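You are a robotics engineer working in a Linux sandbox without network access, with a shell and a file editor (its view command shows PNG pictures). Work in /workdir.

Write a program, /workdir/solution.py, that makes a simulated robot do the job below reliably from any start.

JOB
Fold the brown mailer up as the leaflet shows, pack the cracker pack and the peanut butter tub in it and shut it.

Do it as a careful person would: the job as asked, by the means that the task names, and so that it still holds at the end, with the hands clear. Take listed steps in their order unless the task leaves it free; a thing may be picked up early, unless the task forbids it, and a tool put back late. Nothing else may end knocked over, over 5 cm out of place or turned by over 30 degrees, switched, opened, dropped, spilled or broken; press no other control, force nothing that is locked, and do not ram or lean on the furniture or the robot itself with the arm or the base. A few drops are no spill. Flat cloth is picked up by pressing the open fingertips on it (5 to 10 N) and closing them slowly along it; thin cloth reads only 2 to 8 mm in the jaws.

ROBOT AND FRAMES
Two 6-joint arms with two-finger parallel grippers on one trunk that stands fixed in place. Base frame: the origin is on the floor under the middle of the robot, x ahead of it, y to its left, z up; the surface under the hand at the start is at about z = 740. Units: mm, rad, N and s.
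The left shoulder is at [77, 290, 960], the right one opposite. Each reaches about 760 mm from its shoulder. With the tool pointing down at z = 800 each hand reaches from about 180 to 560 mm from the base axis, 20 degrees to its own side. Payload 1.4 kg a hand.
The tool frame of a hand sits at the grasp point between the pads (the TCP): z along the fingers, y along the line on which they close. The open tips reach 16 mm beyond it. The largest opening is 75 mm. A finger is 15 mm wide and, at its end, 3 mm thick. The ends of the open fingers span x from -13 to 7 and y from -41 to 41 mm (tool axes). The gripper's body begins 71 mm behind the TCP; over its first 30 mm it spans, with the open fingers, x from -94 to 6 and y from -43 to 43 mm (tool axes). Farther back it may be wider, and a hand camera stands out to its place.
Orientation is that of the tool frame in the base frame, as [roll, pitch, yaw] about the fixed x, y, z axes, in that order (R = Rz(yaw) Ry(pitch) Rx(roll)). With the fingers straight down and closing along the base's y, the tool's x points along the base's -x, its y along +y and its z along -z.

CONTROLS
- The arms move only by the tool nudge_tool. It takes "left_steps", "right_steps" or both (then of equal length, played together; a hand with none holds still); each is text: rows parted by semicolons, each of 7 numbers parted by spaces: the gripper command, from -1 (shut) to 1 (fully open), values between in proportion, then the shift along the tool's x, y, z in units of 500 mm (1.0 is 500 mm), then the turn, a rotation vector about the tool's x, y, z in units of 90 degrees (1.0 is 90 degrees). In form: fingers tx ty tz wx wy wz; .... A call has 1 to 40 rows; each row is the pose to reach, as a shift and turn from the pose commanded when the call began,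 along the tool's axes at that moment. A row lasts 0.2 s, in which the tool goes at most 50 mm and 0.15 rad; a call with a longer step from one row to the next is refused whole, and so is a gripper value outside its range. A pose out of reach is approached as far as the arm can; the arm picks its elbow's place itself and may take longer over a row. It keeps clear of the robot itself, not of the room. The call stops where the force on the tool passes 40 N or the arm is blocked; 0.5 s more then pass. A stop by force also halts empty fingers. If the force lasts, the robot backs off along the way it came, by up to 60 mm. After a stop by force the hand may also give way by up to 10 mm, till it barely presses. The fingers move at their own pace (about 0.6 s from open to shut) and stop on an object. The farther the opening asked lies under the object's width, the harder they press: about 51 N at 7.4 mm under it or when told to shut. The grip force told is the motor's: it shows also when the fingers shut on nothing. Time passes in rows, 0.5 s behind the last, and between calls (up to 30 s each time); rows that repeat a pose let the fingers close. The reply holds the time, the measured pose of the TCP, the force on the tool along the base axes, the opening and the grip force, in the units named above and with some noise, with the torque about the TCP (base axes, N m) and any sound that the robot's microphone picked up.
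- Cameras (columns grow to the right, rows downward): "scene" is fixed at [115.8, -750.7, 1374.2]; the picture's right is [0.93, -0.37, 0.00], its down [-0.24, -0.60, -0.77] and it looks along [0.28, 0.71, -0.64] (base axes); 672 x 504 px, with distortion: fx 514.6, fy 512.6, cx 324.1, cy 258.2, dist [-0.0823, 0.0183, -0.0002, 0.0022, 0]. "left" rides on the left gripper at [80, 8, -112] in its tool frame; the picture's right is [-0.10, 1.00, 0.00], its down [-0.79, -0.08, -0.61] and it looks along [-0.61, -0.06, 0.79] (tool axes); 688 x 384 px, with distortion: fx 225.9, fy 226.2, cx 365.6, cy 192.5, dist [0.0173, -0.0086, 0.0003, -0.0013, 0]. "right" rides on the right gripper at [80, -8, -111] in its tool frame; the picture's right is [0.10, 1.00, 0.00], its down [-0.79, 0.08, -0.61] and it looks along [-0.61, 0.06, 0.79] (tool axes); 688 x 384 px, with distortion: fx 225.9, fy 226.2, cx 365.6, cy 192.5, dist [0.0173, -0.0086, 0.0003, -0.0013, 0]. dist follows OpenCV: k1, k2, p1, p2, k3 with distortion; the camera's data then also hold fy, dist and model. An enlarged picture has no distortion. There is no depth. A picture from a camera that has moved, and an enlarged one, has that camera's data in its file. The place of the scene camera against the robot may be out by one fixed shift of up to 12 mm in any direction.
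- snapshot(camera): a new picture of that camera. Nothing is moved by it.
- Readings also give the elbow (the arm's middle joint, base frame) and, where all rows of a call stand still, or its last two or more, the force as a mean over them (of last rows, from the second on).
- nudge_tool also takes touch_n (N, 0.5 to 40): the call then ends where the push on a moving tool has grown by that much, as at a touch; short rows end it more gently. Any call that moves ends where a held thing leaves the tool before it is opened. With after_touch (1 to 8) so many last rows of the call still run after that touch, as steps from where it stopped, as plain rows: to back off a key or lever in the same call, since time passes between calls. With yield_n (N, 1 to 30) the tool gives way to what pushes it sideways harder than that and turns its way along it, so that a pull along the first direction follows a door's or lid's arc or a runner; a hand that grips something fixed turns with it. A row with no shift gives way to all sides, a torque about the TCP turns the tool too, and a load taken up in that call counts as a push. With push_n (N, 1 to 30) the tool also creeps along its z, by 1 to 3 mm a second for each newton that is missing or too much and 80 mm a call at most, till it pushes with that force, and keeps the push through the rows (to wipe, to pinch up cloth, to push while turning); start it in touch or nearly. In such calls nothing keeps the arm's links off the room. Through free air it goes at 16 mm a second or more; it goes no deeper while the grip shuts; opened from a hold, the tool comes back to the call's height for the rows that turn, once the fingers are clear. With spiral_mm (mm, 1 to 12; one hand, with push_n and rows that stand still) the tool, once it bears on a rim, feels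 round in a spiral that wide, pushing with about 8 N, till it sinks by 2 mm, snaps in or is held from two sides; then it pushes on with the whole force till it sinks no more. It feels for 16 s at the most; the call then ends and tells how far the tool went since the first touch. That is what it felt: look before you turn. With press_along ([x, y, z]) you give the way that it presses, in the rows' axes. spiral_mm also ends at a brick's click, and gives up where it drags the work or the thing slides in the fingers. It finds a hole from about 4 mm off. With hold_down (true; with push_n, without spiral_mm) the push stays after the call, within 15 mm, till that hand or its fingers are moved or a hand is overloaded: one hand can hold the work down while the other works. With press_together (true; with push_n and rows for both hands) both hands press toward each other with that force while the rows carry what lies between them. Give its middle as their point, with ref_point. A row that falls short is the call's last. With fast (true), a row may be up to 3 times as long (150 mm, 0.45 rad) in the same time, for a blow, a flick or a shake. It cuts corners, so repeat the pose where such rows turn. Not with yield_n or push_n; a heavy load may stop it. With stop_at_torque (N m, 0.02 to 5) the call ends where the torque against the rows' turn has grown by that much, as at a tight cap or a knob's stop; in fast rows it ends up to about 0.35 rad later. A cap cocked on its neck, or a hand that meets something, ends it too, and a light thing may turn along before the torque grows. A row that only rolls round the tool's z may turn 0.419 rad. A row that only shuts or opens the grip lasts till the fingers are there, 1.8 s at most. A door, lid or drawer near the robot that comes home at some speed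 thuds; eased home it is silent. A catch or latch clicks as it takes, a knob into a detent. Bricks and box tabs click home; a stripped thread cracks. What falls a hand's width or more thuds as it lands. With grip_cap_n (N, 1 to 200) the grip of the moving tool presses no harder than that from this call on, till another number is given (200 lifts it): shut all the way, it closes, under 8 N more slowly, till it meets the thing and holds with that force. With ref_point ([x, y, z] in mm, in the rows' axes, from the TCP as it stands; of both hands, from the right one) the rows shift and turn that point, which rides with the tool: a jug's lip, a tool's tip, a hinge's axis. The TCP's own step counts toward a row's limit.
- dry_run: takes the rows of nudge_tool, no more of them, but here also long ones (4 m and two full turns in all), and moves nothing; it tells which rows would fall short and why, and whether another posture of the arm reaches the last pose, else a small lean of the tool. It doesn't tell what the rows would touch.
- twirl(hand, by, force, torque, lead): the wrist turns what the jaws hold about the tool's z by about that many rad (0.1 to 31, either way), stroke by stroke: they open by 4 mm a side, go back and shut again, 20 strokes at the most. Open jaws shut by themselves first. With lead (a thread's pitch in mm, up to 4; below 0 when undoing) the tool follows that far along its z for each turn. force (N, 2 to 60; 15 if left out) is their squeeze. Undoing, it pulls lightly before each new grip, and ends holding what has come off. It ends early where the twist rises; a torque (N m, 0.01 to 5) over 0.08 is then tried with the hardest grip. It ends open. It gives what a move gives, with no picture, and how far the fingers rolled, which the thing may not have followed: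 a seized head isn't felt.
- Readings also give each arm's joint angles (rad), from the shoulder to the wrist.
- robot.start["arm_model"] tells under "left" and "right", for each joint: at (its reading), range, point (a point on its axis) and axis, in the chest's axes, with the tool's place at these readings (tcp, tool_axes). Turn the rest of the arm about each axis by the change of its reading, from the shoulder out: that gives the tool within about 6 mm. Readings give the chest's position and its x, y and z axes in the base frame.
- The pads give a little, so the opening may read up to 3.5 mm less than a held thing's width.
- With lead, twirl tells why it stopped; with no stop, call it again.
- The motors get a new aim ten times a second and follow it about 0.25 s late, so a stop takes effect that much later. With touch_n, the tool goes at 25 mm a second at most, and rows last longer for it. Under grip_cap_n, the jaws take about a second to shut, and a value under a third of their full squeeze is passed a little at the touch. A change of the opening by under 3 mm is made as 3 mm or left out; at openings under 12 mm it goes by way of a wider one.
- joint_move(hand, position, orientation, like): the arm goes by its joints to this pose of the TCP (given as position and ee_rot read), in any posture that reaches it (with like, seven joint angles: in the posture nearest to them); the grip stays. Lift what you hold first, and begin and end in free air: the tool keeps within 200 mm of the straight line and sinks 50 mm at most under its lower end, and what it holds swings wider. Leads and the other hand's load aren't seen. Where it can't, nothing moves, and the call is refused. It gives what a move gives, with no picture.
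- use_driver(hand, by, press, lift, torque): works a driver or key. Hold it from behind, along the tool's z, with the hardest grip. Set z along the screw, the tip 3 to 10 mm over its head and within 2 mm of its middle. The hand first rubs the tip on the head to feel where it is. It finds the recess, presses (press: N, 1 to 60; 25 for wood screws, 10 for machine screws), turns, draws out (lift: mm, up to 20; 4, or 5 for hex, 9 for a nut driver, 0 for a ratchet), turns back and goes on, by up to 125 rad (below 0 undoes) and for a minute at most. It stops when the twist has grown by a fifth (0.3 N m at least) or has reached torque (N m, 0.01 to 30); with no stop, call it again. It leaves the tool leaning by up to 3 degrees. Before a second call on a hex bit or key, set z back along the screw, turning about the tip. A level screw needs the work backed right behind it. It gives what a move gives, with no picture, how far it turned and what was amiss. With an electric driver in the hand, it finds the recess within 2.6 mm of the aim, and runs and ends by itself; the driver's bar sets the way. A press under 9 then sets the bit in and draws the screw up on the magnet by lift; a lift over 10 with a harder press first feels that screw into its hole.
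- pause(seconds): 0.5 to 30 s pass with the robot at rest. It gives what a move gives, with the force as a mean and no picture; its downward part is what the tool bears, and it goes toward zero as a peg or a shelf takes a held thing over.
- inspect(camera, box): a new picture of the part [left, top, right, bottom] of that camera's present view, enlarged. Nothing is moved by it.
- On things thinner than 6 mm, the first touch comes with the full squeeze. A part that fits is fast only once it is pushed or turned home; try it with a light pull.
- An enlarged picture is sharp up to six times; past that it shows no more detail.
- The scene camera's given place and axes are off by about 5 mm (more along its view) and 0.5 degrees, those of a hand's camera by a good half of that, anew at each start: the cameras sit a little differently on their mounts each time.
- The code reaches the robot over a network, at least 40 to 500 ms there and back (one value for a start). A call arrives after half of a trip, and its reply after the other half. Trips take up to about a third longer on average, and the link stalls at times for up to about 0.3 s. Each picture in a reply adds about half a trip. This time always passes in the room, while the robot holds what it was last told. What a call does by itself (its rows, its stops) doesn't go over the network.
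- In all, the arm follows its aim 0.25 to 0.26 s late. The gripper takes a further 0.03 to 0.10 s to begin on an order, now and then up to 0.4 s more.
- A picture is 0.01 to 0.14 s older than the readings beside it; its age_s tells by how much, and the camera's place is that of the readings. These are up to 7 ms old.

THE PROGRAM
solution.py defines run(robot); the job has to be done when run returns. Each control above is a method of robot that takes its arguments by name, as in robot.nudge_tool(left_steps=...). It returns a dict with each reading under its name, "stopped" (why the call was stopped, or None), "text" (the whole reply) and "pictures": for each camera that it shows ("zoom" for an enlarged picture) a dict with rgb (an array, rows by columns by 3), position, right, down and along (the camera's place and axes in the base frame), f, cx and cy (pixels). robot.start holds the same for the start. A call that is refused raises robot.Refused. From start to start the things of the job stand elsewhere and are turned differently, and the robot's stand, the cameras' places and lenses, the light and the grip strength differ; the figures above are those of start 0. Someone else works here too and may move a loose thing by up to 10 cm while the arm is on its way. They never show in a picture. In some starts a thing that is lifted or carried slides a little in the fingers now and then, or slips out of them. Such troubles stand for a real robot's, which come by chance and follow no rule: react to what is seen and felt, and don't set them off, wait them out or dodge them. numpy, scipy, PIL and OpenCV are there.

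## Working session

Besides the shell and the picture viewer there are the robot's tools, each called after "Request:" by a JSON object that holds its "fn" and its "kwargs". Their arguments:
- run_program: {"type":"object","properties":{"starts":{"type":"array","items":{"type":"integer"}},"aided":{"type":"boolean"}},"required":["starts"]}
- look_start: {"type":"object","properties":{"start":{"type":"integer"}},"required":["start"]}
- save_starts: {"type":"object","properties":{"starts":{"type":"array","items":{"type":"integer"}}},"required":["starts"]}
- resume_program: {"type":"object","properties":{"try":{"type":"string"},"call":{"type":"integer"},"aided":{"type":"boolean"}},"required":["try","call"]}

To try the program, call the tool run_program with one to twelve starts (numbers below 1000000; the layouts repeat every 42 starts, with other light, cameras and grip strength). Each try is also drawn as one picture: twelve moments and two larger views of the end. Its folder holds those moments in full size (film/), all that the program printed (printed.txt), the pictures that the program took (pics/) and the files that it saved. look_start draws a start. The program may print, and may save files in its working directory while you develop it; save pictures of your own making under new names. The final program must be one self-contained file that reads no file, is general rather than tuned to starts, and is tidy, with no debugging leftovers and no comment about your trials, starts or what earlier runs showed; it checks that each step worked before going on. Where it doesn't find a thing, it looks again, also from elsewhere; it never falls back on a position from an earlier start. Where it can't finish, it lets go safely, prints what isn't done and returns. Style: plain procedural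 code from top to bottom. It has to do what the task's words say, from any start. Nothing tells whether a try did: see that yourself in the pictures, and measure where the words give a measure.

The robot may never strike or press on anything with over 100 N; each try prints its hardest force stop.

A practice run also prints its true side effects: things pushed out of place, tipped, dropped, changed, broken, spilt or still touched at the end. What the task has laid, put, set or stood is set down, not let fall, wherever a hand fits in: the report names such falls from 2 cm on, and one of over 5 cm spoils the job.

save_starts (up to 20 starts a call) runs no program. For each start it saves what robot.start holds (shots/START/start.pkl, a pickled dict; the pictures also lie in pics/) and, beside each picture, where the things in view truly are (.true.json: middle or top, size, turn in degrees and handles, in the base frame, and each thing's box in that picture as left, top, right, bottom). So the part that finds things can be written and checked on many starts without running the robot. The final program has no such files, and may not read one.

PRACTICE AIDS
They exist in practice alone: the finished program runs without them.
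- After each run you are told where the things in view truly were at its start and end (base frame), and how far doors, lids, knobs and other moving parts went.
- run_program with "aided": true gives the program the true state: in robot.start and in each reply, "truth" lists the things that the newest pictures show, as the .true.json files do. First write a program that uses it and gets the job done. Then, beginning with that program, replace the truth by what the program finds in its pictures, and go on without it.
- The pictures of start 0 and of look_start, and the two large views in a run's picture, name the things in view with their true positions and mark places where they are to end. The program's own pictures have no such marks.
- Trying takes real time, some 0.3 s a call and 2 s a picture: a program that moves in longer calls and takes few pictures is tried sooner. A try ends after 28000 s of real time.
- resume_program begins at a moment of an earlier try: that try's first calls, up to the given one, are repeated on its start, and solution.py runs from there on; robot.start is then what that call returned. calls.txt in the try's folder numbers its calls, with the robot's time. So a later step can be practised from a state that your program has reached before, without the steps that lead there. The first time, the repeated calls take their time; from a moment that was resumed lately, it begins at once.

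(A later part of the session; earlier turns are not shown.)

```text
truly, parts that move: brown mailer right front ear turns from 90 (shut) to 0 (open) degrees: -0 at the start, -41.7 to 164 on the way, 89.6 at the end; brown mailer right outer wall turns from 90 (shut) to 0 (open) degrees: 0 at the start, -0.1 to 90.4 on the way, 89.6 at the end; brown mailer right wall top turns from 90 (shut) to 0 (open) degrees: 0 at the start, 0 to 98.6 on the way, 85.1 at the end; brown mailer left back ear turns from 90 (shut) to 0 (open) degrees: 0 at the start, -0.1 to 138 on the way, 89.6 at the end; brown mailer right inner wall turns from 90 (shut) to 0 (open) degrees: 0 at the start, -0.1 to 111.4 on the way, 94.2 at the end; brown mailer left outer wall turns from 90 (shut) to 0 (open) degrees: 0 at the start, 0 to 90.4 on the way, 89.6 at the end; brown mailer left wall top turns from 90 (shut) to 0 (open) degrees: 0 at the start, -0.1 to 98.5 on the way, 88.1 at the end; brown mailer front wall turns from 90 (shut) to 0 (open) degrees: 0 at the start, 0 to 150.1 on the way, 89.2 at the end
The mailer is folded, packed and shut.

start 39: the program ran to its end; ended at 829 s after 383 calls; force stops 0; side effects: none; picture: runs/113_start39/film.png
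truly, at the start (base frame, mm): brown mailer middle [411.0, 119.0, 741.0], turned -66.0 degrees; cracker pack middle [472.0, -339.0, 749.0], turned -99.0 degrees; brown mailer inside top [415.0, 121.0, 743.0], turned -66.0 degrees; peanut butter tub middle [466.0, 382.0, 752.0], turned -82.0 degrees; brown mailer right front ear middle [376.0, -45.0, 741.0], turned to -0.0 degrees (shut 90.0, open 0.0); brown mailer front wall middle [320.0, 78.0, 741.0], turned to 0.0 degrees (shut 90.0, open 0.0); brown mailer right outer wall middle [471.0, -11.0, 741.0], turned to 0.0 degrees (shut 90.0, open 0.0); brown mailer right wall top middle [486.0, -45.0, 741.0], turned to 0.0 degrees (shut 90.0, open 0.0); brown mailer right inner wall middle [502.0, -79.0, 741.0], turned to 0.0 degrees (shut 90.0, open 0.0); brown mailer left inner wall middle [321.0, 318.0, 741.0], turned to 0.0 degrees (shut 90.0, open 0.0); brown mailer right back ear middle [558.0, 38.0, 741.0], turned to 0.0 degrees (shut 90.0, open 0.0); brown mailer left front ear middle [265.0, 201.0, 741.0], turned to -0.0 degrees (shut 90.0, open 0.0); brown mailer left wall top middle [337.0, 284.0, 741.0], turned to 0.0 degrees (shut 90.0, open 0.0); brown mailer back wall middle [503.0, 161.0, 741.0], turned to -0.0 degrees (shut 90.0, open 0.0); brown mailer left outer wall middle [352.0, 249.0, 741.0], turned to 0.0 degrees (shut 90.0, open 0.0); brown mailer left back ear middle [446.0, 283.0, 741.0], turned to 0.0 degrees (shut 90.0, open 0.0)
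truly, at the end (base frame, mm): brown mailer middle [360.0, -3.0, 741.0], turned -89.0 degrees; brown mailer right wall top middle [362.0, -108.0, 810.0], turned to 91.6 degrees (shut 90.0, open 0.0); brown mailer left wall top middle [359.0, 102.0, 811.0], turned to 89.5 degrees (shut 90.0, open 0.0); brown mailer right outer wall middle [362.0, -112.0, 776.0], turned to 89.6 degrees (shut 90.0, open 0.0); brown mailer right inner wall middle [362.0, -104.0, 776.0], turned to 87.8 degrees (shut 90.0, open 0.0); brown mailer right lid wing middle [362.0, -100.0, 782.0], turned to 89.9 degrees (shut 90.0, open 0.0); brown mailer left outer wall middle [359.0, 105.0, 776.0], turned to 89.6 degrees (shut 90.0, open 0.0); brown mailer left inner wall middle [359.0, 98.0, 777.0], turned to 89.9 degrees (shut 90.0, open 0.0); brown mailer left lid wing middle [359.0, 94.0, 782.0], turned to 89.2 degrees (shut 90.0, open 0.0); brown mailer lid middle [361.0, -3.0, 808.0], turned to 90.9 degrees (shut 90.0, open 0.0); brown mailer front wall middle [293.0, -4.0, 776.0], turned to 89.2 degrees (shut 90.0, open 0.0); brown mailer tuck flap middle [297.0, -4.0, 775.0], turned to 88.7 degrees (shut 90.0, open 0.0); brown mailer back wall middle [426.0, -2.0, 776.0], turned to 91.1 degrees (shut 90.0, open 0.0); orange t-shirt middle [415.0, -678.0, 768.0], its own corners (two of the hem, then the upper outer ends) [[417.0, -634.0, 742.0], [405.0, -704.0, 741.0], [481.0, -655.0, 751.0], [445.0, -604.0, 741.0]], the middle of its top edge [449.0, -622.0, 754.0], 19% lying open
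truly, parts that move: brown mailer right front ear turns from 90 (shut) to 0 (open) degrees: -0 at the start, -41.6 to 163.3 on the way, 89.6 at the end; brown mailer front wall turns from 90 (shut) to 0 (open) degrees: 0 at the start, 0 to 149 on the way, 89.2 at the end; brown mailer right outer wall turns from 90 (shut) to 0 (open) degrees: 0 at the start, 0 to 90.4 on the way, 89.6 at the end; brown mailer right wall top turns from 90 (shut) to 0 (open) degrees: 0 at the start, 0 to 98.4 on the way, 91.6 at the end; brown mailer right inner wall turns from 90 (shut) to 0 (open) degrees: 0 at the start, -0.1 to 98.9 on the way, 87.8 at the end; brown mailer left inner wall turns from 90 (shut) to 0 (open) degrees: 0 at the start, -0.1 to 109.7 on the way, 89.9 at the end; brown mailer right back ear turns from 90 (shut) to 0 (open) degrees: 0 at the start, 0 to 168 on the way, 89.6 at the end; brown mailer left front ear turns from 90 (shut) to 0 (open) degrees: -0 at the start, -41.3 to 166.2 on the way, 89.6 at the end
The mailer is folded, packed and shut.

start 40: the program ran to its end; ended at 850 s after 401 calls; force stops 0; side effects: none; picture: runs/113_start40/film.png
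truly, at the start (base frame, mm): brown mailer middle [370.0, -87.0, 741.0], turned -100.0 degrees; cracker pack middle [462.0, -394.0, 749.0], turned 19.0 degrees; brown mailer inside top [374.0, -88.0, 743.0], turned -100.0 degrees; peanut butter tub middle [453.0, 309.0, 752.0], turned -65.0 degrees; brown mailer left front ear middle [295.0, 64.0, 741.0], turned to -0.0 degrees (shut 90.0, open 0.0); brown mailer left outer wall middle [395.0, 54.0, 741.0], turned to 0.0 degrees (shut 90.0, open 0.0); brown mailer front wall middle [271.0, -69.0, 741.0], turned to 0.0 degrees (shut 90.0, open 0.0); brown mailer left wall top middle [401.0, 91.0, 741.0], turned to 0.0 degrees (shut 90.0, open 0.0); brown mailer left inner wall middle [408.0, 128.0, 741.0], turned to 0.0 degrees (shut 90.0, open 0.0); brown mailer right inner wall middle [332.0, -302.0, 741.0], turned to 0.0 degrees (shut 90.0, open 0.0); orange t-shirt middle [365.0, -728.0, 768.0], its own corners (two of the hem, then the upper outer ends) [[367.0, -684.0, 742.0], [355.0, -754.0, 741.0], [431.0, -705.0, 751.0], [395.0, -654.0, 741.0]], the middle of its top edge [399.0, -672.0, 754.0], 19% lying open; brown mailer left back ear middle [492.0, 29.0, 741.0], turned to 0.0 degrees (shut 90.0, open 0.0); brown mailer right wall top middle [338.0, -265.0, 741.0], turned to 0.0 degrees (shut 90.0, open 0.0); brown mailer right front ear middle [248.0, -202.0, 741.0], turned to -0.0 degrees (shut 90.0, open 0.0); brown mailer back wall middle [469.0, -105.0, 741.0], turned to -0.0 degrees (shut 90.0, open 0.0); brown mailer right outer wall middle [345.0, -228.0, 741.0], turned to 0.0 degrees (shut 90.0, open 0.0)
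truly, at the end (base frame, mm): brown mailer middle [382.0, 6.0, 741.0], turned -90.0 degrees; brown mailer left wall top middle [382.0, 111.0, 810.0], turned to 91.0 degrees (shut 90.0, open 0.0); brown mailer right wall top middle [382.0, -99.0, 810.0], turned to 91.8 degrees (shut 90.0, open 0.0); brown mailer left outer wall middle [382.0, 114.0, 776.0], turned to 89.6 degrees (shut 90.0, open 0.0); brown mailer left lid wing middle [382.0, 103.0, 782.0], turned to 89.2 degrees (shut 90.0, open 0.0); brown mailer left inner wall middle [382.0, 107.0, 776.0], turned to 88.4 degrees (shut 90.0, open 0.0); brown mailer right outer wall middle [382.0, -103.0, 776.0], turned to 89.6 degrees (shut 90.0, open 0.0); brown mailer right inner wall middle [382.0, -96.0, 776.0], turned to 87.6 degrees (shut 90.0, open 0.0); brown mailer lid middle [382.0, 6.0, 808.0], turned to 90.9 degrees (shut 90.0, open 0.0); brown mailer front wall middle [315.0, 6.0, 776.0], turned to 89.2 degrees (shut 90.0, open 0.0); brown mailer tuck flap middle [318.0, 6.0, 775.0], turned to 88.7 degrees (shut 90.0, open 0.0); brown mailer back wall middle [448.0, 6.0, 776.0], turned to 91.1 degrees (shut 90.0, open 0.0); orange t-shirt middle [365.0, -728.0, 768.0], its own corners (two of the hem, then the upper outer ends) [[367.0, -684.0, 742.0], [355.0, -754.0, 741.0], [431.0, -705.0, 751.0], [395.0, -654.0, 741.0]], the middle of its top edge [399.0, -672.0, 754.0], 19% lying open
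truly, parts that move: brown mailer left front ear turns from 90 (shut) to 0 (open) degrees: -0 at the start, -42 to 164.7 on the way, 89.6 at the end; brown mailer left outer wall turns from 90 (shut) to 0 (open) degrees: 0 at the start, 0 to 90.4 on the way, 89.6 at the end; brown mailer front wall turns from 90 (shut) to 0 (open) degrees: 0 at the start, -0.5 to 150.7 on the way, 89.2 at the end; brown mailer left wall top turns from 90 (shut) to 0 (open) degrees: 0 at the start, 0 to 98.6 on the way, 91 at the end; brown mailer left inner wall turns from 90 (shut) to 0 (open) degrees: 0 at the start, -0.1 to 99.3 on the way, 88.4 at the end; brown mailer right inner wall turns from 90 (shut) to 0 (open) degrees: 0 at the start, -0.1 to 109 on the way, 87.6 at the end; brown mailer left back ear turns from 90 (shut) to 0 (open) degrees: 0 at the start, 0 to 162 on the way, 89.6 at the end; brown mailer right wall top turns from 90 (shut) to 0 (open) degrees: 0 at the start, 0 to 98.5 on the way, 91.8 at the end
The mailer is folded, packed and shut.

start 41: the program ran to its end; ended at 797 s after 391 calls; force stops 0; side effects: none; picture: runs/113_start41/film.png
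truly, at the start (base frame, mm): brown mailer middle [476.0, -152.0, 741.0], turned -117.0 degrees; cracker pack middle [545.0, -441.0, 749.0], turned 136.0 degrees; brown mailer inside top [479.0, -154.0, 743.0], turned -117.0 degrees; peanut butter tub middle [560.0, 243.0, 752.0], turned -71.0 degrees; brown mailer left front ear middle [447.0, 14.0, 741.0], turned to -0.0 degrees (shut 90.0, open 0.0); brown mailer front wall middle [385.0, -107.0, 741.0], turned to 0.0 degrees (shut 90.0, open 0.0); brown mailer left outer wall middle [539.0, -24.0, 741.0], turned to 0.0 degrees (shut 90.0, open 0.0); brown mailer left wall top middle [556.0, 10.0, 741.0], turned to 0.0 degrees (shut 90.0, open 0.0); brown mailer left inner wall middle [573.0, 43.0, 741.0], turned to 0.0 degrees (shut 90.0, open 0.0); brown mailer right inner wall middle [378.0, -347.0, 741.0], turned to 0.0 degrees (shut 90.0, open 0.0); brown mailer right front ear middle [326.0, -228.0, 741.0], turned to -0.0 degrees (shut 90.0, open 0.0); brown mailer right wall top middle [395.0, -314.0, 741.0], turned to 0.0 degrees (shut 90.0, open 0.0); brown mailer left back ear middle [625.0, -75.0, 741.0], turned to 0.0 degrees (shut 90.0, open 0.0); brown mailer right outer wall middle [412.0, -280.0, 741.0], turned to 0.0 degrees (shut 90.0, open 0.0); brown mailer back wall middle [566.0, -197.0, 741.0], turned to -0.0 degrees (shut 90.0, open 0.0); brown mailer right back ear middle [505.0, -317.0, 741.0], turned to 0.0 degrees (shut 90.0, open 0.0)
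truly, at the end (base frame, mm): brown mailer right wall top middle [369.0, -129.0, 810.0], turned to 91.1 degrees (shut 90.0, open 0.0); brown mailer right outer wall middle [369.0, -132.0, 776.0], turned to 89.6 degrees (shut 90.0, open 0.0); brown mailer right lid wing middle [370.0, -121.0, 782.0], turned to 90.1 degrees (shut 90.0, open 0.0); brown mailer right inner wall middle [369.0, -125.0, 776.0], turned to 88.3 degrees (shut 90.0, open 0.0); brown mailer left wall top middle [375.0, 81.0, 811.0], turned to 87.3 degrees (shut 90.0, open 0.0); brown mailer left outer wall middle [375.0, 85.0, 776.0], turned to 89.6 degrees (shut 90.0, open 0.0); brown mailer left inner wall middle [375.0, 77.0, 777.0], turned to 92.1 degrees (shut 90.0, open 0.0); brown mailer left lid wing middle [375.0, 73.0, 782.0], turned to 90.7 degrees (shut 90.0, open 0.0); brown mailer lid middle [372.0, -24.0, 808.0], turned to 90.9 degrees (shut 90.0, open 0.0); brown mailer front wall middle [305.0, -22.0, 776.0], turned to 89.2 degrees (shut 90.0, open 0.0); brown mailer tuck flap middle [308.0, -22.0, 775.0], turned to 88.7 degrees (shut 90.0, open 0.0); brown mailer back wall middle [438.0, -26.0, 776.0], turned to 91.1 degrees (shut 90.0, open 0.0)
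truly, parts that move: brown mailer left front ear turns from 90 (shut) to 0 (open) degrees: -0 at the start, -41.6 to 170 on the way, 89.6 at the end; brown mailer front wall turns from 90 (shut) to 0 (open) degrees: 0 at the start, 0 to 148.5 on the way, 89.2 at the end; brown mailer left outer wall turns from 90 (shut) to 0 (open) degrees: 0 at the start, -0.1 to 90.4 on the way, 89.6 at the end; brown mailer left wall top turns from 90 (shut) to 0 (open) degrees: 0 at the start, 0 to 98.8 on the way, 87.3 at the end; brown mailer left inner wall turns from 90 (shut) to 0 (open) degrees: 0 at the start, 0 to 106.2 on the way, 92.1 at the end; brown mailer right inner wall turns from 90 (shut) to 0 (open) degrees: 0 at the start, -0.1 to 99 on the way, 88.3 at the end; brown mailer right front ear turns from 90 (shut) to 0 (open) degrees: -0 at the start, -41.6 to 159 on the way, 89.6 at the end; brown mailer right wall top turns from 90 (shut) to 0 (open) degrees: 0 at the start, -0.1 to 98.7 on the way, 91.1 at the end
The mailer is folded, packed and shut.
```

View /workdir/runs/113_start34/film.png

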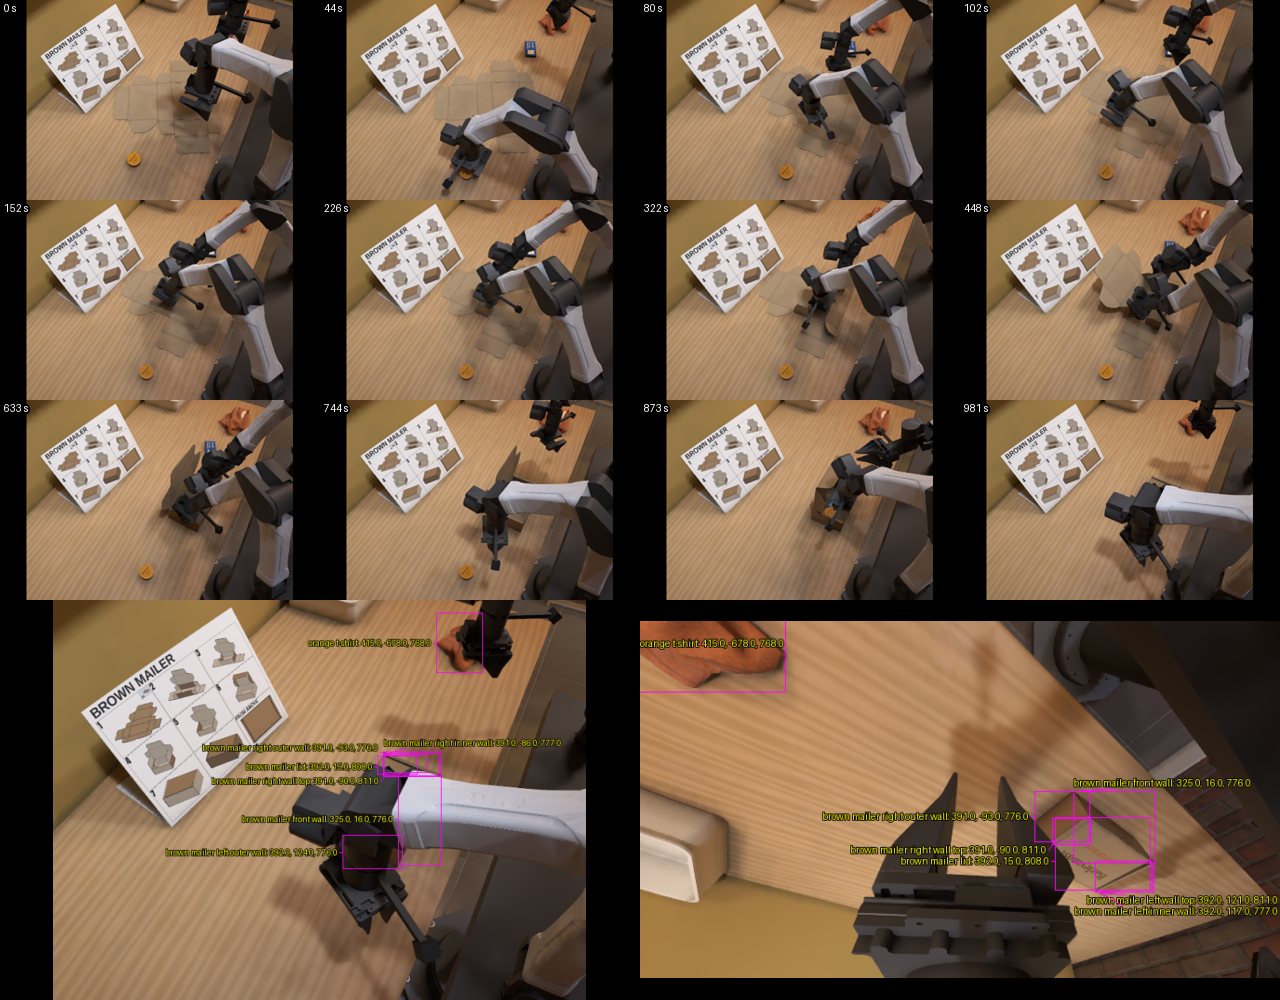

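```bash
cd /workdir && ls runs/113_start34 runs/113_start34/film; ls runs/113_start34/pics | tail -40; grep -n -i "stop" runs/113_start34/calls.txt | cut -c1-260 | head; cat runs/113_start3*/printed.txt | sort | uniq -c
```

```text
runs/113_start34:
calls.txt
film
film.png
pics
printed.txt
solution.py

runs/113_start34/film:
00_0s.png
01_44s.png
02_80s.png
03_102s.png
04_152s.png
05_226s.png
06_322s.png
07_448s.png
08_633s.png
09_744s.png
10_873s.png
11_981s.png
356_right.json
356_right.png
359_left.json
359_left.png
366_left.json
366_left.png
367_left.json
367_left.png
374_left.json
374_left.png
375_left.json
375_left.png
379_left.json
379_left.png
380_right.json
380_right.png
395_left.json
395_left.png
396_right.json
396_right.png
414_left.json
414_left.png
415_right.json
415_right.png
424_left.json
424_left.png
425_right.json
425_right.png
434_left.json
434_left.png
435_right.json
435_right.png
441_left.json
441_left.png
444_left.json
444_left.png
449_left.json
449_left.png
450_right.json
450_right.png
     10 The mailer is folded, packed and shut.
```

```bash
cd /workdir && python3 - <<'E'
import glob, cv2, numpy as np
for part,starts in (('a',range(30,36)),('b',range(36,42))):
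    rows=[]
    for s in starts:
        L=sorted(glob.glob(f'runs/113_start{s}/pics/*_left.png'))
        R=sorted(glob.glob(f'runs/113_start{s}/pics/*_right.png'))
        picks=[L[-4],R[-2],L[-1]]
        ims=[]
        for p in picks:
            im=cv2.imread(p)
            im=cv2.resize(im,(516,288))
            cv2.putText(im,f'{s} {p.split("/")[-1]}',(5,18),0,0.6,(0,255,255),2)
            ims.append(im)
        rows.append(np.hstack(ims))
    cv2.imwrite(f'/tmp/final_{part}.png',np.vstack(rows))
E
head -3 runs/113_start34/calls.txt | cut -c1-300; grep -n -i "force\b\|40 N\|blocked" runs/113_start34/calls.txt | cut -c1-200 | head
```

```text
1 1.9 s nudge_tool
2 2.3 s snapshot
3 3.0 s snapshot
```

View /tmp/final_a.png

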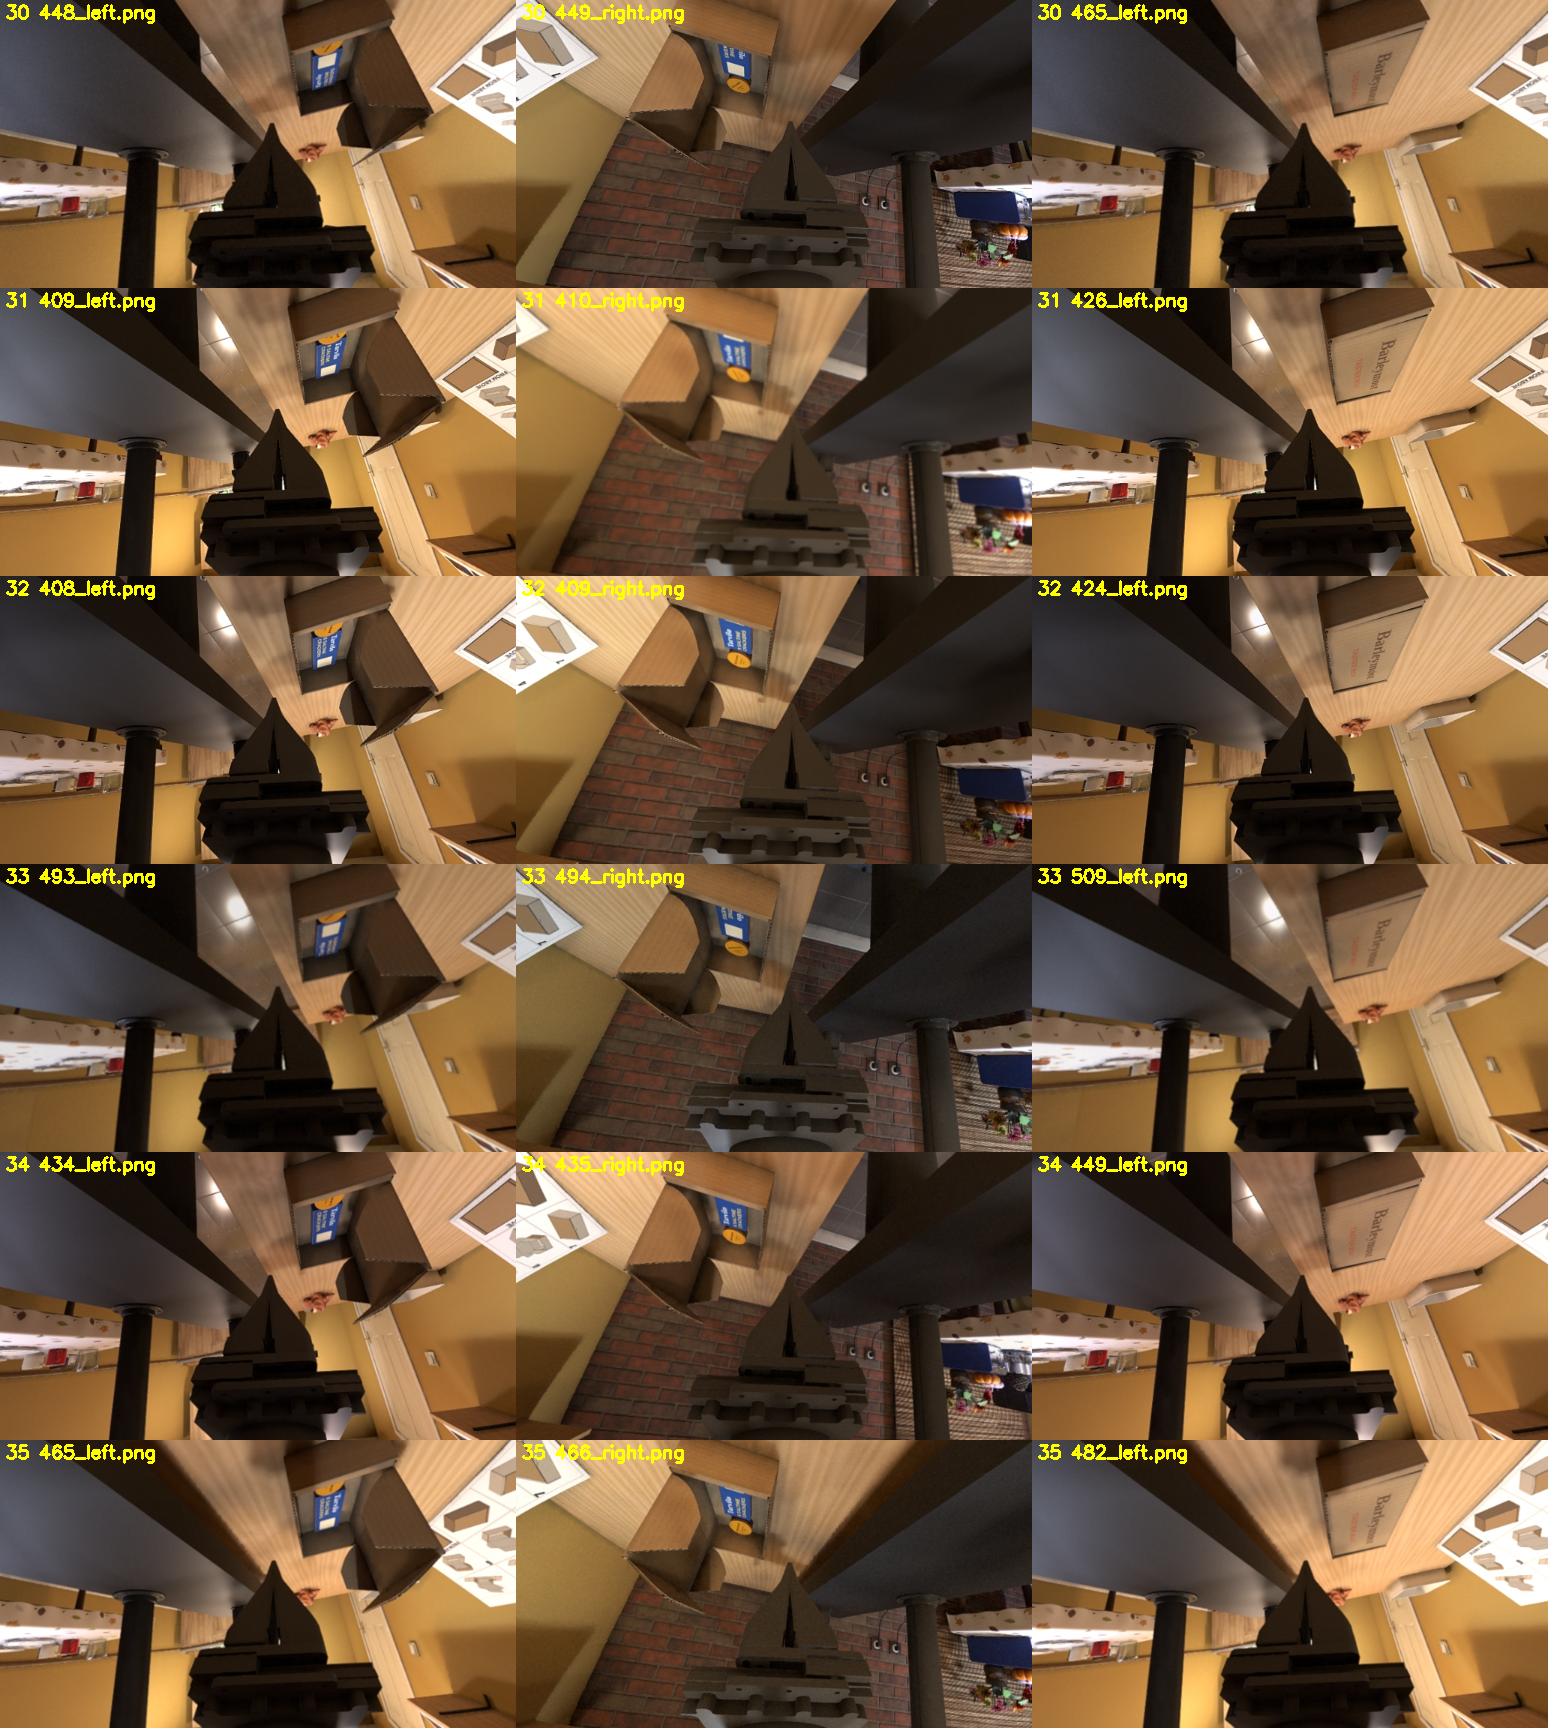

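View /tmp/final_b.png

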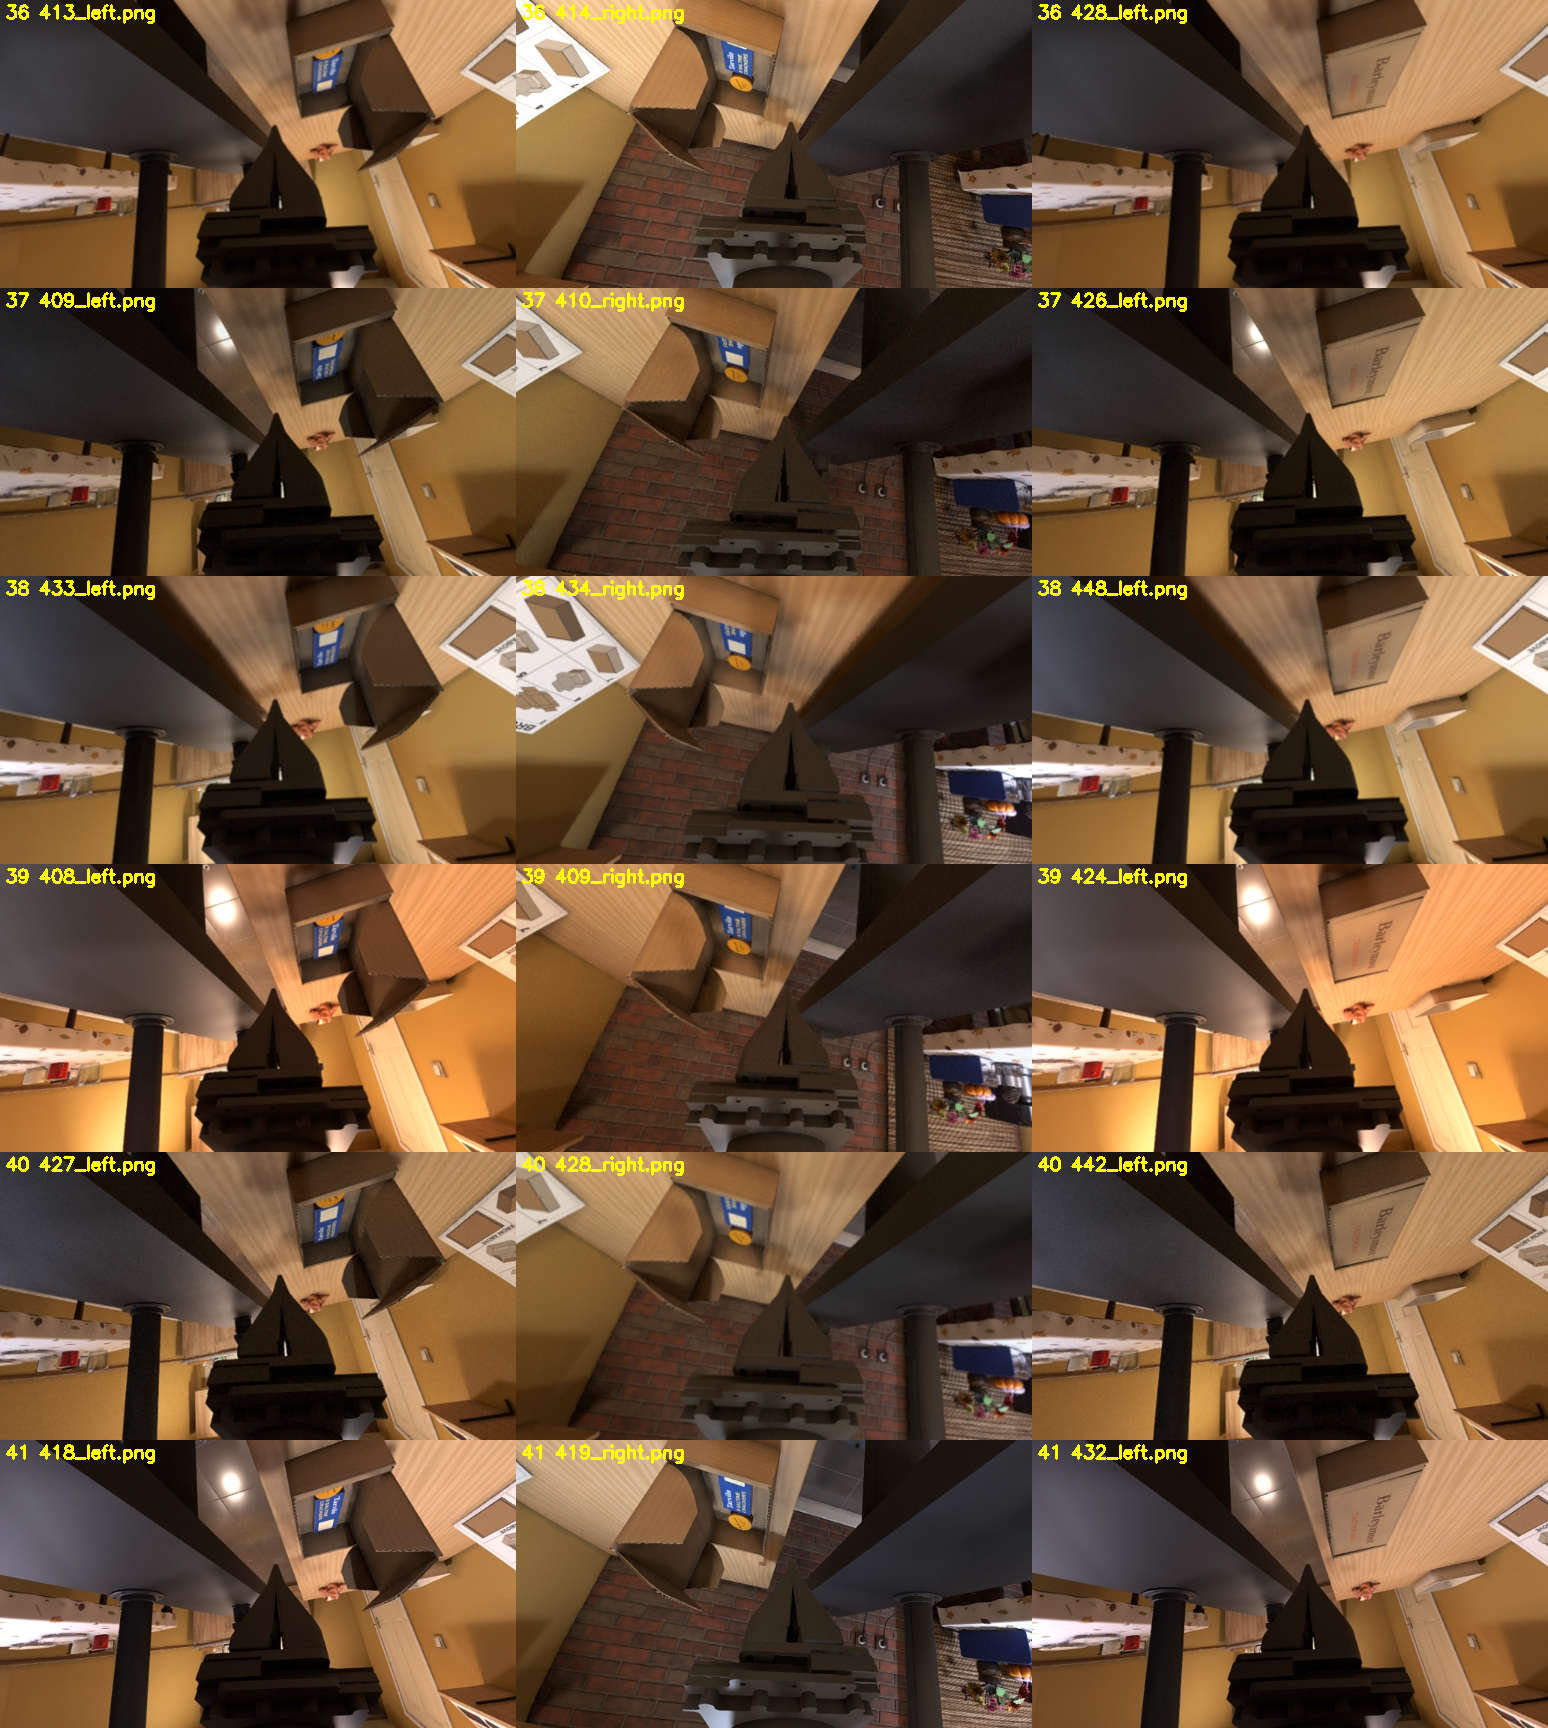

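```bash
cd /workdir
cmp solution.py dev/old/clean_v3.py
```

```text
(no output)
```

Request:
{"fn": "run_program", "kwargs": {"starts": [421,422,424,429,430,431,432,435,440,442,444,449], "aided": false}}

```text
start 421: the program ran to its end; ended at 1062 s after 433 calls; force stops 0; side effects: none; picture: runs/114_start421/film.png
truly, at the start (base frame, mm): brown mailer middle [350.0, 84.0, 741.0], turned -88.0 degrees; cracker pack middle [416.0, -354.0, 749.0], turned 106.0 degrees; brown mailer inside top [354.0, 84.0, 743.0], turned -88.0 degrees; peanut butter tub middle [471.0, 325.0, 752.0], turned -73.0 degrees; brown mailer left inner wall middle [342.0, 302.0, 741.0], turned to 0.0 degrees (shut 90.0, open 0.0); brown mailer left wall top middle [343.0, 265.0, 741.0], turned to 0.0 degrees (shut 90.0, open 0.0); orange t-shirt middle [365.0, -728.0, 768.0], its own corners (two of the hem, then the upper outer ends) [[367.0, -684.0, 742.0], [355.0, -754.0, 741.0], [431.0, -705.0, 751.0], [395.0, -654.0, 741.0]], the middle of its top edge [399.0, -672.0, 754.0], 19% lying open; brown mailer left front ear middle [245.0, 215.0, 741.0], turned to -0.0 degrees (shut 90.0, open 0.0); brown mailer left outer wall middle [345.0, 227.0, 741.0], turned to 0.0 degrees (shut 90.0, open 0.0); brown mailer right inner wall middle [357.0, -134.0, 741.0], turned to 0.0 degrees (shut 90.0, open 0.0); brown mailer right wall top middle [356.0, -97.0, 741.0], turned to 0.0 degrees (shut 90.0, open 0.0); brown mailer left back ear middle [444.0, 222.0, 741.0], turned to 0.0 degrees (shut 90.0, open 0.0)
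truly, at the end (base frame, mm): brown mailer right wall top middle [379.0, -122.0, 811.0], turned to 89.7 degrees (shut 90.0, open 0.0); brown mailer right outer wall middle [379.0, -125.0, 776.0], turned to 89.6 degrees (shut 90.0, open 0.0); brown mailer right inner wall middle [378.0, -118.0, 777.0], turned to 89.7 degrees (shut 90.0, open 0.0); brown mailer left wall top middle [371.0, 88.0, 811.0], turned to 90.3 degrees (shut 90.0, open 0.0); brown mailer left outer wall middle [370.0, 92.0, 776.0], turned to 89.6 degrees (shut 90.0, open 0.0); brown mailer left inner wall middle [371.0, 85.0, 776.0], turned to 89.1 degrees (shut 90.0, open 0.0); brown mailer left lid wing middle [371.0, 80.0, 782.0], turned to 91.4 degrees (shut 90.0, open 0.0); brown mailer lid middle [375.0, -17.0, 808.0], turned to 90.9 degrees (shut 90.0, open 0.0); brown mailer front wall middle [308.0, -19.0, 776.0], turned to 89.2 degrees (shut 90.0, open 0.0); brown mailer tuck flap middle [311.0, -19.0, 775.0], turned to 88.7 degrees (shut 90.0, open 0.0); brown mailer back wall middle [440.0, -14.0, 776.0], turned to 91.1 degrees (shut 90.0, open 0.0)
truly, parts that move: brown mailer left inner wall turns from 90 (shut) to 0 (open) degrees: 0 at the start, -0.1 to 110.5 on the way, 89.1 at the end; brown mailer left wall top turns from 90 (shut) to 0 (open) degrees: 0 at the start, 0 to 98.3 on the way, 90.3 at the end; brown mailer left front ear turns from 90 (shut) to 0 (open) degrees: -0 at the start, -41.6 to 169.4 on the way, 89.6 at the end; brown mailer left outer wall turns from 90 (shut) to 0 (open) degrees: 0 at the start, 0 to 90.4 on the way, 89.6 at the end; brown mailer right inner wall turns from 90 (shut) to 0 (open) degrees: 0 at the start, -0.1 to 108.6 on the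 way, 89.7 at the end; brown mailer right wall top turns from 90 (shut) to 0 (open) degrees: 0 at the start, 0 to 98.8 on the way, 89.7 at the end; brown mailer left back ear turns from 90 (shut) to 0 (open) degrees: 0 at the start, 0 to 154.9 on the way, 89.6 at the end; brown mailer right outer wall turns from 90 (shut) to 0 (open) degrees: 0 at the start, -0.1 to 90.4 on the way, 89.6 at the end
The mailer is folded, packed and shut.

start 422: the program ran to its end; ended at 904 s after 452 calls; force stops 0; side effects: none; picture: runs/114_start422/film.png
truly, at the start (base frame, mm): brown mailer middle [322.0, 39.0, 741.0], turned -108.0 degrees; cracker pack middle [401.0, -286.0, 749.0], turned 57.0 degrees; brown mailer inside top [326.0, 37.0, 743.0], turned -108.0 degrees; peanut butter tub middle [427.0, 340.0, 752.0], turned -65.0 degrees; brown mailer left outer wall middle [365.0, 175.0, 741.0], turned to 0.0 degrees (shut 90.0, open 0.0); brown mailer right outer wall middle [279.0, -98.0, 741.0], turned to 0.0 degrees (shut 90.0, open 0.0); brown mailer left wall top middle [377.0, 211.0, 741.0], turned to 0.0 degrees (shut 90.0, open 0.0); brown mailer right back ear middle [376.0, -120.0, 741.0], turned to 0.0 degrees (shut 90.0, open 0.0); brown mailer right wall top middle [267.0, -134.0, 741.0], turned to 0.0 degrees (shut 90.0, open 0.0); brown mailer right inner wall middle [256.0, -169.0, 741.0], turned to 0.0 degrees (shut 90.0, open 0.0); brown mailer left inner wall middle [388.0, 247.0, 741.0], turned to 0.0 degrees (shut 90.0, open 0.0); brown mailer left front ear middle [268.0, 197.0, 741.0], turned to -0.0 degrees (shut 90.0, open 0.0); brown mailer left back ear middle [458.0, 137.0, 741.0], turned to 0.0 degrees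 (shut 90.0, open 0.0); brown mailer right front ear middle [186.0, -60.0, 741.0], turned to -0.0 degrees (shut 90.0, open 0.0); brown mailer back wall middle [418.0, 8.0, 741.0], turned to -0.0 degrees (shut 90.0, open 0.0); brown mailer right lid wing middle [477.0, -140.0, 741.0], turned to 0.0 degrees (shut 90.0, open 0.0)
truly, at the end (base frame, mm): brown mailer right wall top middle [381.0, -124.0, 811.0], turned to 88.3 degrees (shut 90.0, open 0.0); brown mailer right outer wall middle [381.0, -127.0, 776.0], turned to 89.6 degrees (shut 90.0, open 0.0); brown mailer right inner wall middle [381.0, -120.0, 777.0], turned to 91.1 degrees (shut 90.0, open 0.0); brown mailer left wall top middle [386.0, 87.0, 811.0], turned to 85.7 degrees (shut 90.0, open 0.0); brown mailer left outer wall middle [386.0, 90.0, 776.0], turned to 89.6 degrees (shut 90.0, open 0.0); brown mailer left inner wall middle [386.0, 83.0, 777.0], turned to 93.7 degrees (shut 90.0, open 0.0); brown mailer left lid wing middle [386.0, 79.0, 782.0], turned to 89.2 degrees (shut 90.0, open 0.0); brown mailer lid middle [383.0, -18.0, 808.0], turned to 90.9 degrees (shut 90.0, open 0.0); brown mailer front wall middle [316.0, -17.0, 776.0], turned to 89.2 degrees (shut 90.0, open 0.0); brown mailer tuck flap middle [319.0, -17.0, 775.0], turned to 88.7 degrees (shut 90.0, open 0.0); brown mailer back wall middle [449.0, -20.0, 776.0], turned to 91.1 degrees (shut 90.0, open 0.0); orange t-shirt middle [365.0, -678.0, 768.0], its own corners (two of the hem, then the upper outer ends) [[367.0, -634.0, 742.0], [355.0, -704.0, 741.0], [431.0, -655.0, 751.0], [395.0, -604.0, 741.0]], the middle of its top edge [399.0, -622.0, 754.0], 19% lying open
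truly, parts that move: brown mailer left outer wall turns from 90 (shut) to 0 (open) degrees: 0 at the start, 0 to 90.4 on the way, 89.6 at the end; brown mailer right outer wall turns from 90 (shut) to 0 (open) degrees: 0 at the start, 0 to 90.4 on the way, 89.6 at the end; brown mailer left wall top turns from 90 (shut) to 0 (open) degrees: 0 at the start, 0 to 98.5 on the way, 85.7 at the end; brown mailer right back ear turns from 90 (shut) to 0 (open) degrees: 0 at the start, 0 to 136.8 on the way, 89.6 at the end; brown mailer right wall top turns from 90 (shut) to 0 (open) degrees: 0 at the start, 0 to 98.9 on the way, 88.3 at the end; brown mailer right inner wall turns from 90 (shut) to 0 (open) degrees: 0 at the start, -0.2 to 110.8 on the way, 91.1 at the end; brown mailer left inner wall turns from 90 (shut) to 0 (open) degrees: 0 at the start, -0.1 to 110 on the way, 93.7 at the end; brown mailer left front ear turns from 90 (shut) to 0 (open) degrees: -0 at the start, -41.3 to 164.2 on the way, 89.6 at the end
The mailer is folded, packed and shut.

start 424: the program ran to its end; ended at 822 s after 375 calls; force stops 0; side effects: none; picture: runs/114_start424/film.png
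truly, at the start (base frame, mm): brown mailer middle [376.0, 96.0, 741.0], turned -98.0 degrees; cracker pack middle [528.0, -313.0, 749.0], turned 111.0 degrees; brown mailer inside top [380.0, 96.0, 743.0], turned -98.0 degrees; peanut butter tub middle [520.0, 369.0, 752.0], turned -90.0 degrees; orange t-shirt middle [415.0, -678.0, 768.0], its own corners (two of the hem, then the upper outer ends) [[417.0, -634.0, 742.0], [405.0, -704.0, 741.0], [481.0, -655.0, 751.0], [445.0, -604.0, 741.0]], the middle of its top edge [449.0, -622.0, 754.0], 19% lying open; brown mailer left inner wall middle [406.0, 312.0, 741.0], turned to 0.0 degrees (shut 90.0, open 0.0); brown mailer left wall top middle [401.0, 275.0, 741.0], turned to 0.0 degrees (shut 90.0, open 0.0); brown mailer left front ear middle [295.0, 244.0, 741.0], turned to -0.0 degrees (shut 90.0, open 0.0); brown mailer left outer wall middle [395.0, 238.0, 741.0], turned to 0.0 degrees (shut 90.0, open 0.0); brown mailer right inner wall middle [346.0, -120.0, 741.0], turned to 0.0 degrees (shut 90.0, open 0.0); brown mailer right wall top middle [351.0, -83.0, 741.0], turned to 0.0 degrees (shut 90.0, open 0.0)
truly, at the end (base frame, mm): brown mailer left wall top middle [385.0, 132.0, 811.0], turned to 88.9 degrees (shut 90.0, open 0.0); brown mailer left outer wall middle [385.0, 135.0, 776.0], turned to 89.6 degrees (shut 90.0, open 0.0); brown mailer left inner wall middle [385.0, 128.0, 777.0], turned to 90.5 degrees (shut 90.0, open 0.0); brown mailer left lid wing middle [386.0, 122.0, 782.0], turned to 93.6 degrees (shut 90.0, open 0.0); brown mailer right wall top middle [387.0, -79.0, 811.0], turned to 86.3 degrees (shut 90.0, open 0.0); brown mailer right outer wall middle [387.0, -82.0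, 776.0], turned to 89.6 degrees (shut 90.0, open 0.0); brown mailer right inner wall middle [387.0, -75.0, 777.0], turned to 93.1 degrees (shut 90.0, open 0.0); brown mailer right lid wing middle [387.0, -71.0, 782.0], turned to 89.2 degrees (shut 90.0, open 0.0); brown mailer lid middle [386.0, 27.0, 808.0], turned to 90.9 degrees (shut 90.0, open 0.0); brown mailer front wall middle [319.0, 26.0, 776.0], turned to 89.2 degrees (shut 90.0, open 0.0); brown mailer tuck flap middle [322.0, 26.0, 775.0], turned to 88.7 degrees (shut 90.0, open 0.0); brown mailer back wall middle [452.0, 27.0, 776.0], turned to 91.1 degrees (shut 90.0, open 0.0); orange t-shirt middle [415.0, -678.0, 768.0], its own corners (two of the hem, then the upper outer ends) [[417.0, -634.0, 742.0], [405.0, -704.0, 741.0], [481.0, -655.0, 751.0], [445.0, -604.0, 741.0]], the middle of its top edge [449.0, -622.0, 754.0], 19% lying open
truly, parts that move: brown mailer left inner wall turns from 90 (shut) to 0 (open) degrees: 0 at the start, -0.1 to 108.8 on the way, 90.5 at the end; brown mailer left wall top turns from 90 (shut) to 0 (open) degrees: 0 at the start, 0 to 98.6 on the way, 88.9 at the end; brown mailer left front ear turns from 90 (shut) to 0 (open) degrees: -0 at the start, -41.2 to 164.2 on the way, 89.6 at the end; brown mailer left outer wall turns from 90 (shut) to 0 (open) degrees: 0 at the start, 0 to 90.4 on the way, 89.6 at the end; brown mailer right inner wall turns from 90 (shut) to 0 (open) degrees: 0 at the start, -0.1 to 110.5 on the way, 93.1 at the end; brown mailer right wall top turns from 90 (shut) to 0 (open) degrees: 0 at the start, 0 to 98.2 on the way, 86.3 at the end; brown mailer front wall turns from 90 (shut) to 0 (open) degrees: 0 at the start, 0 to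 148.7 on the way, 89.2 at the end; brown mailer right outer wall turns from 90 (shut) to 0 (open) degrees: 0 at the start, 0 to 90.4 on the way, 89.6 at the end
The mailer is folded, packed and shut.

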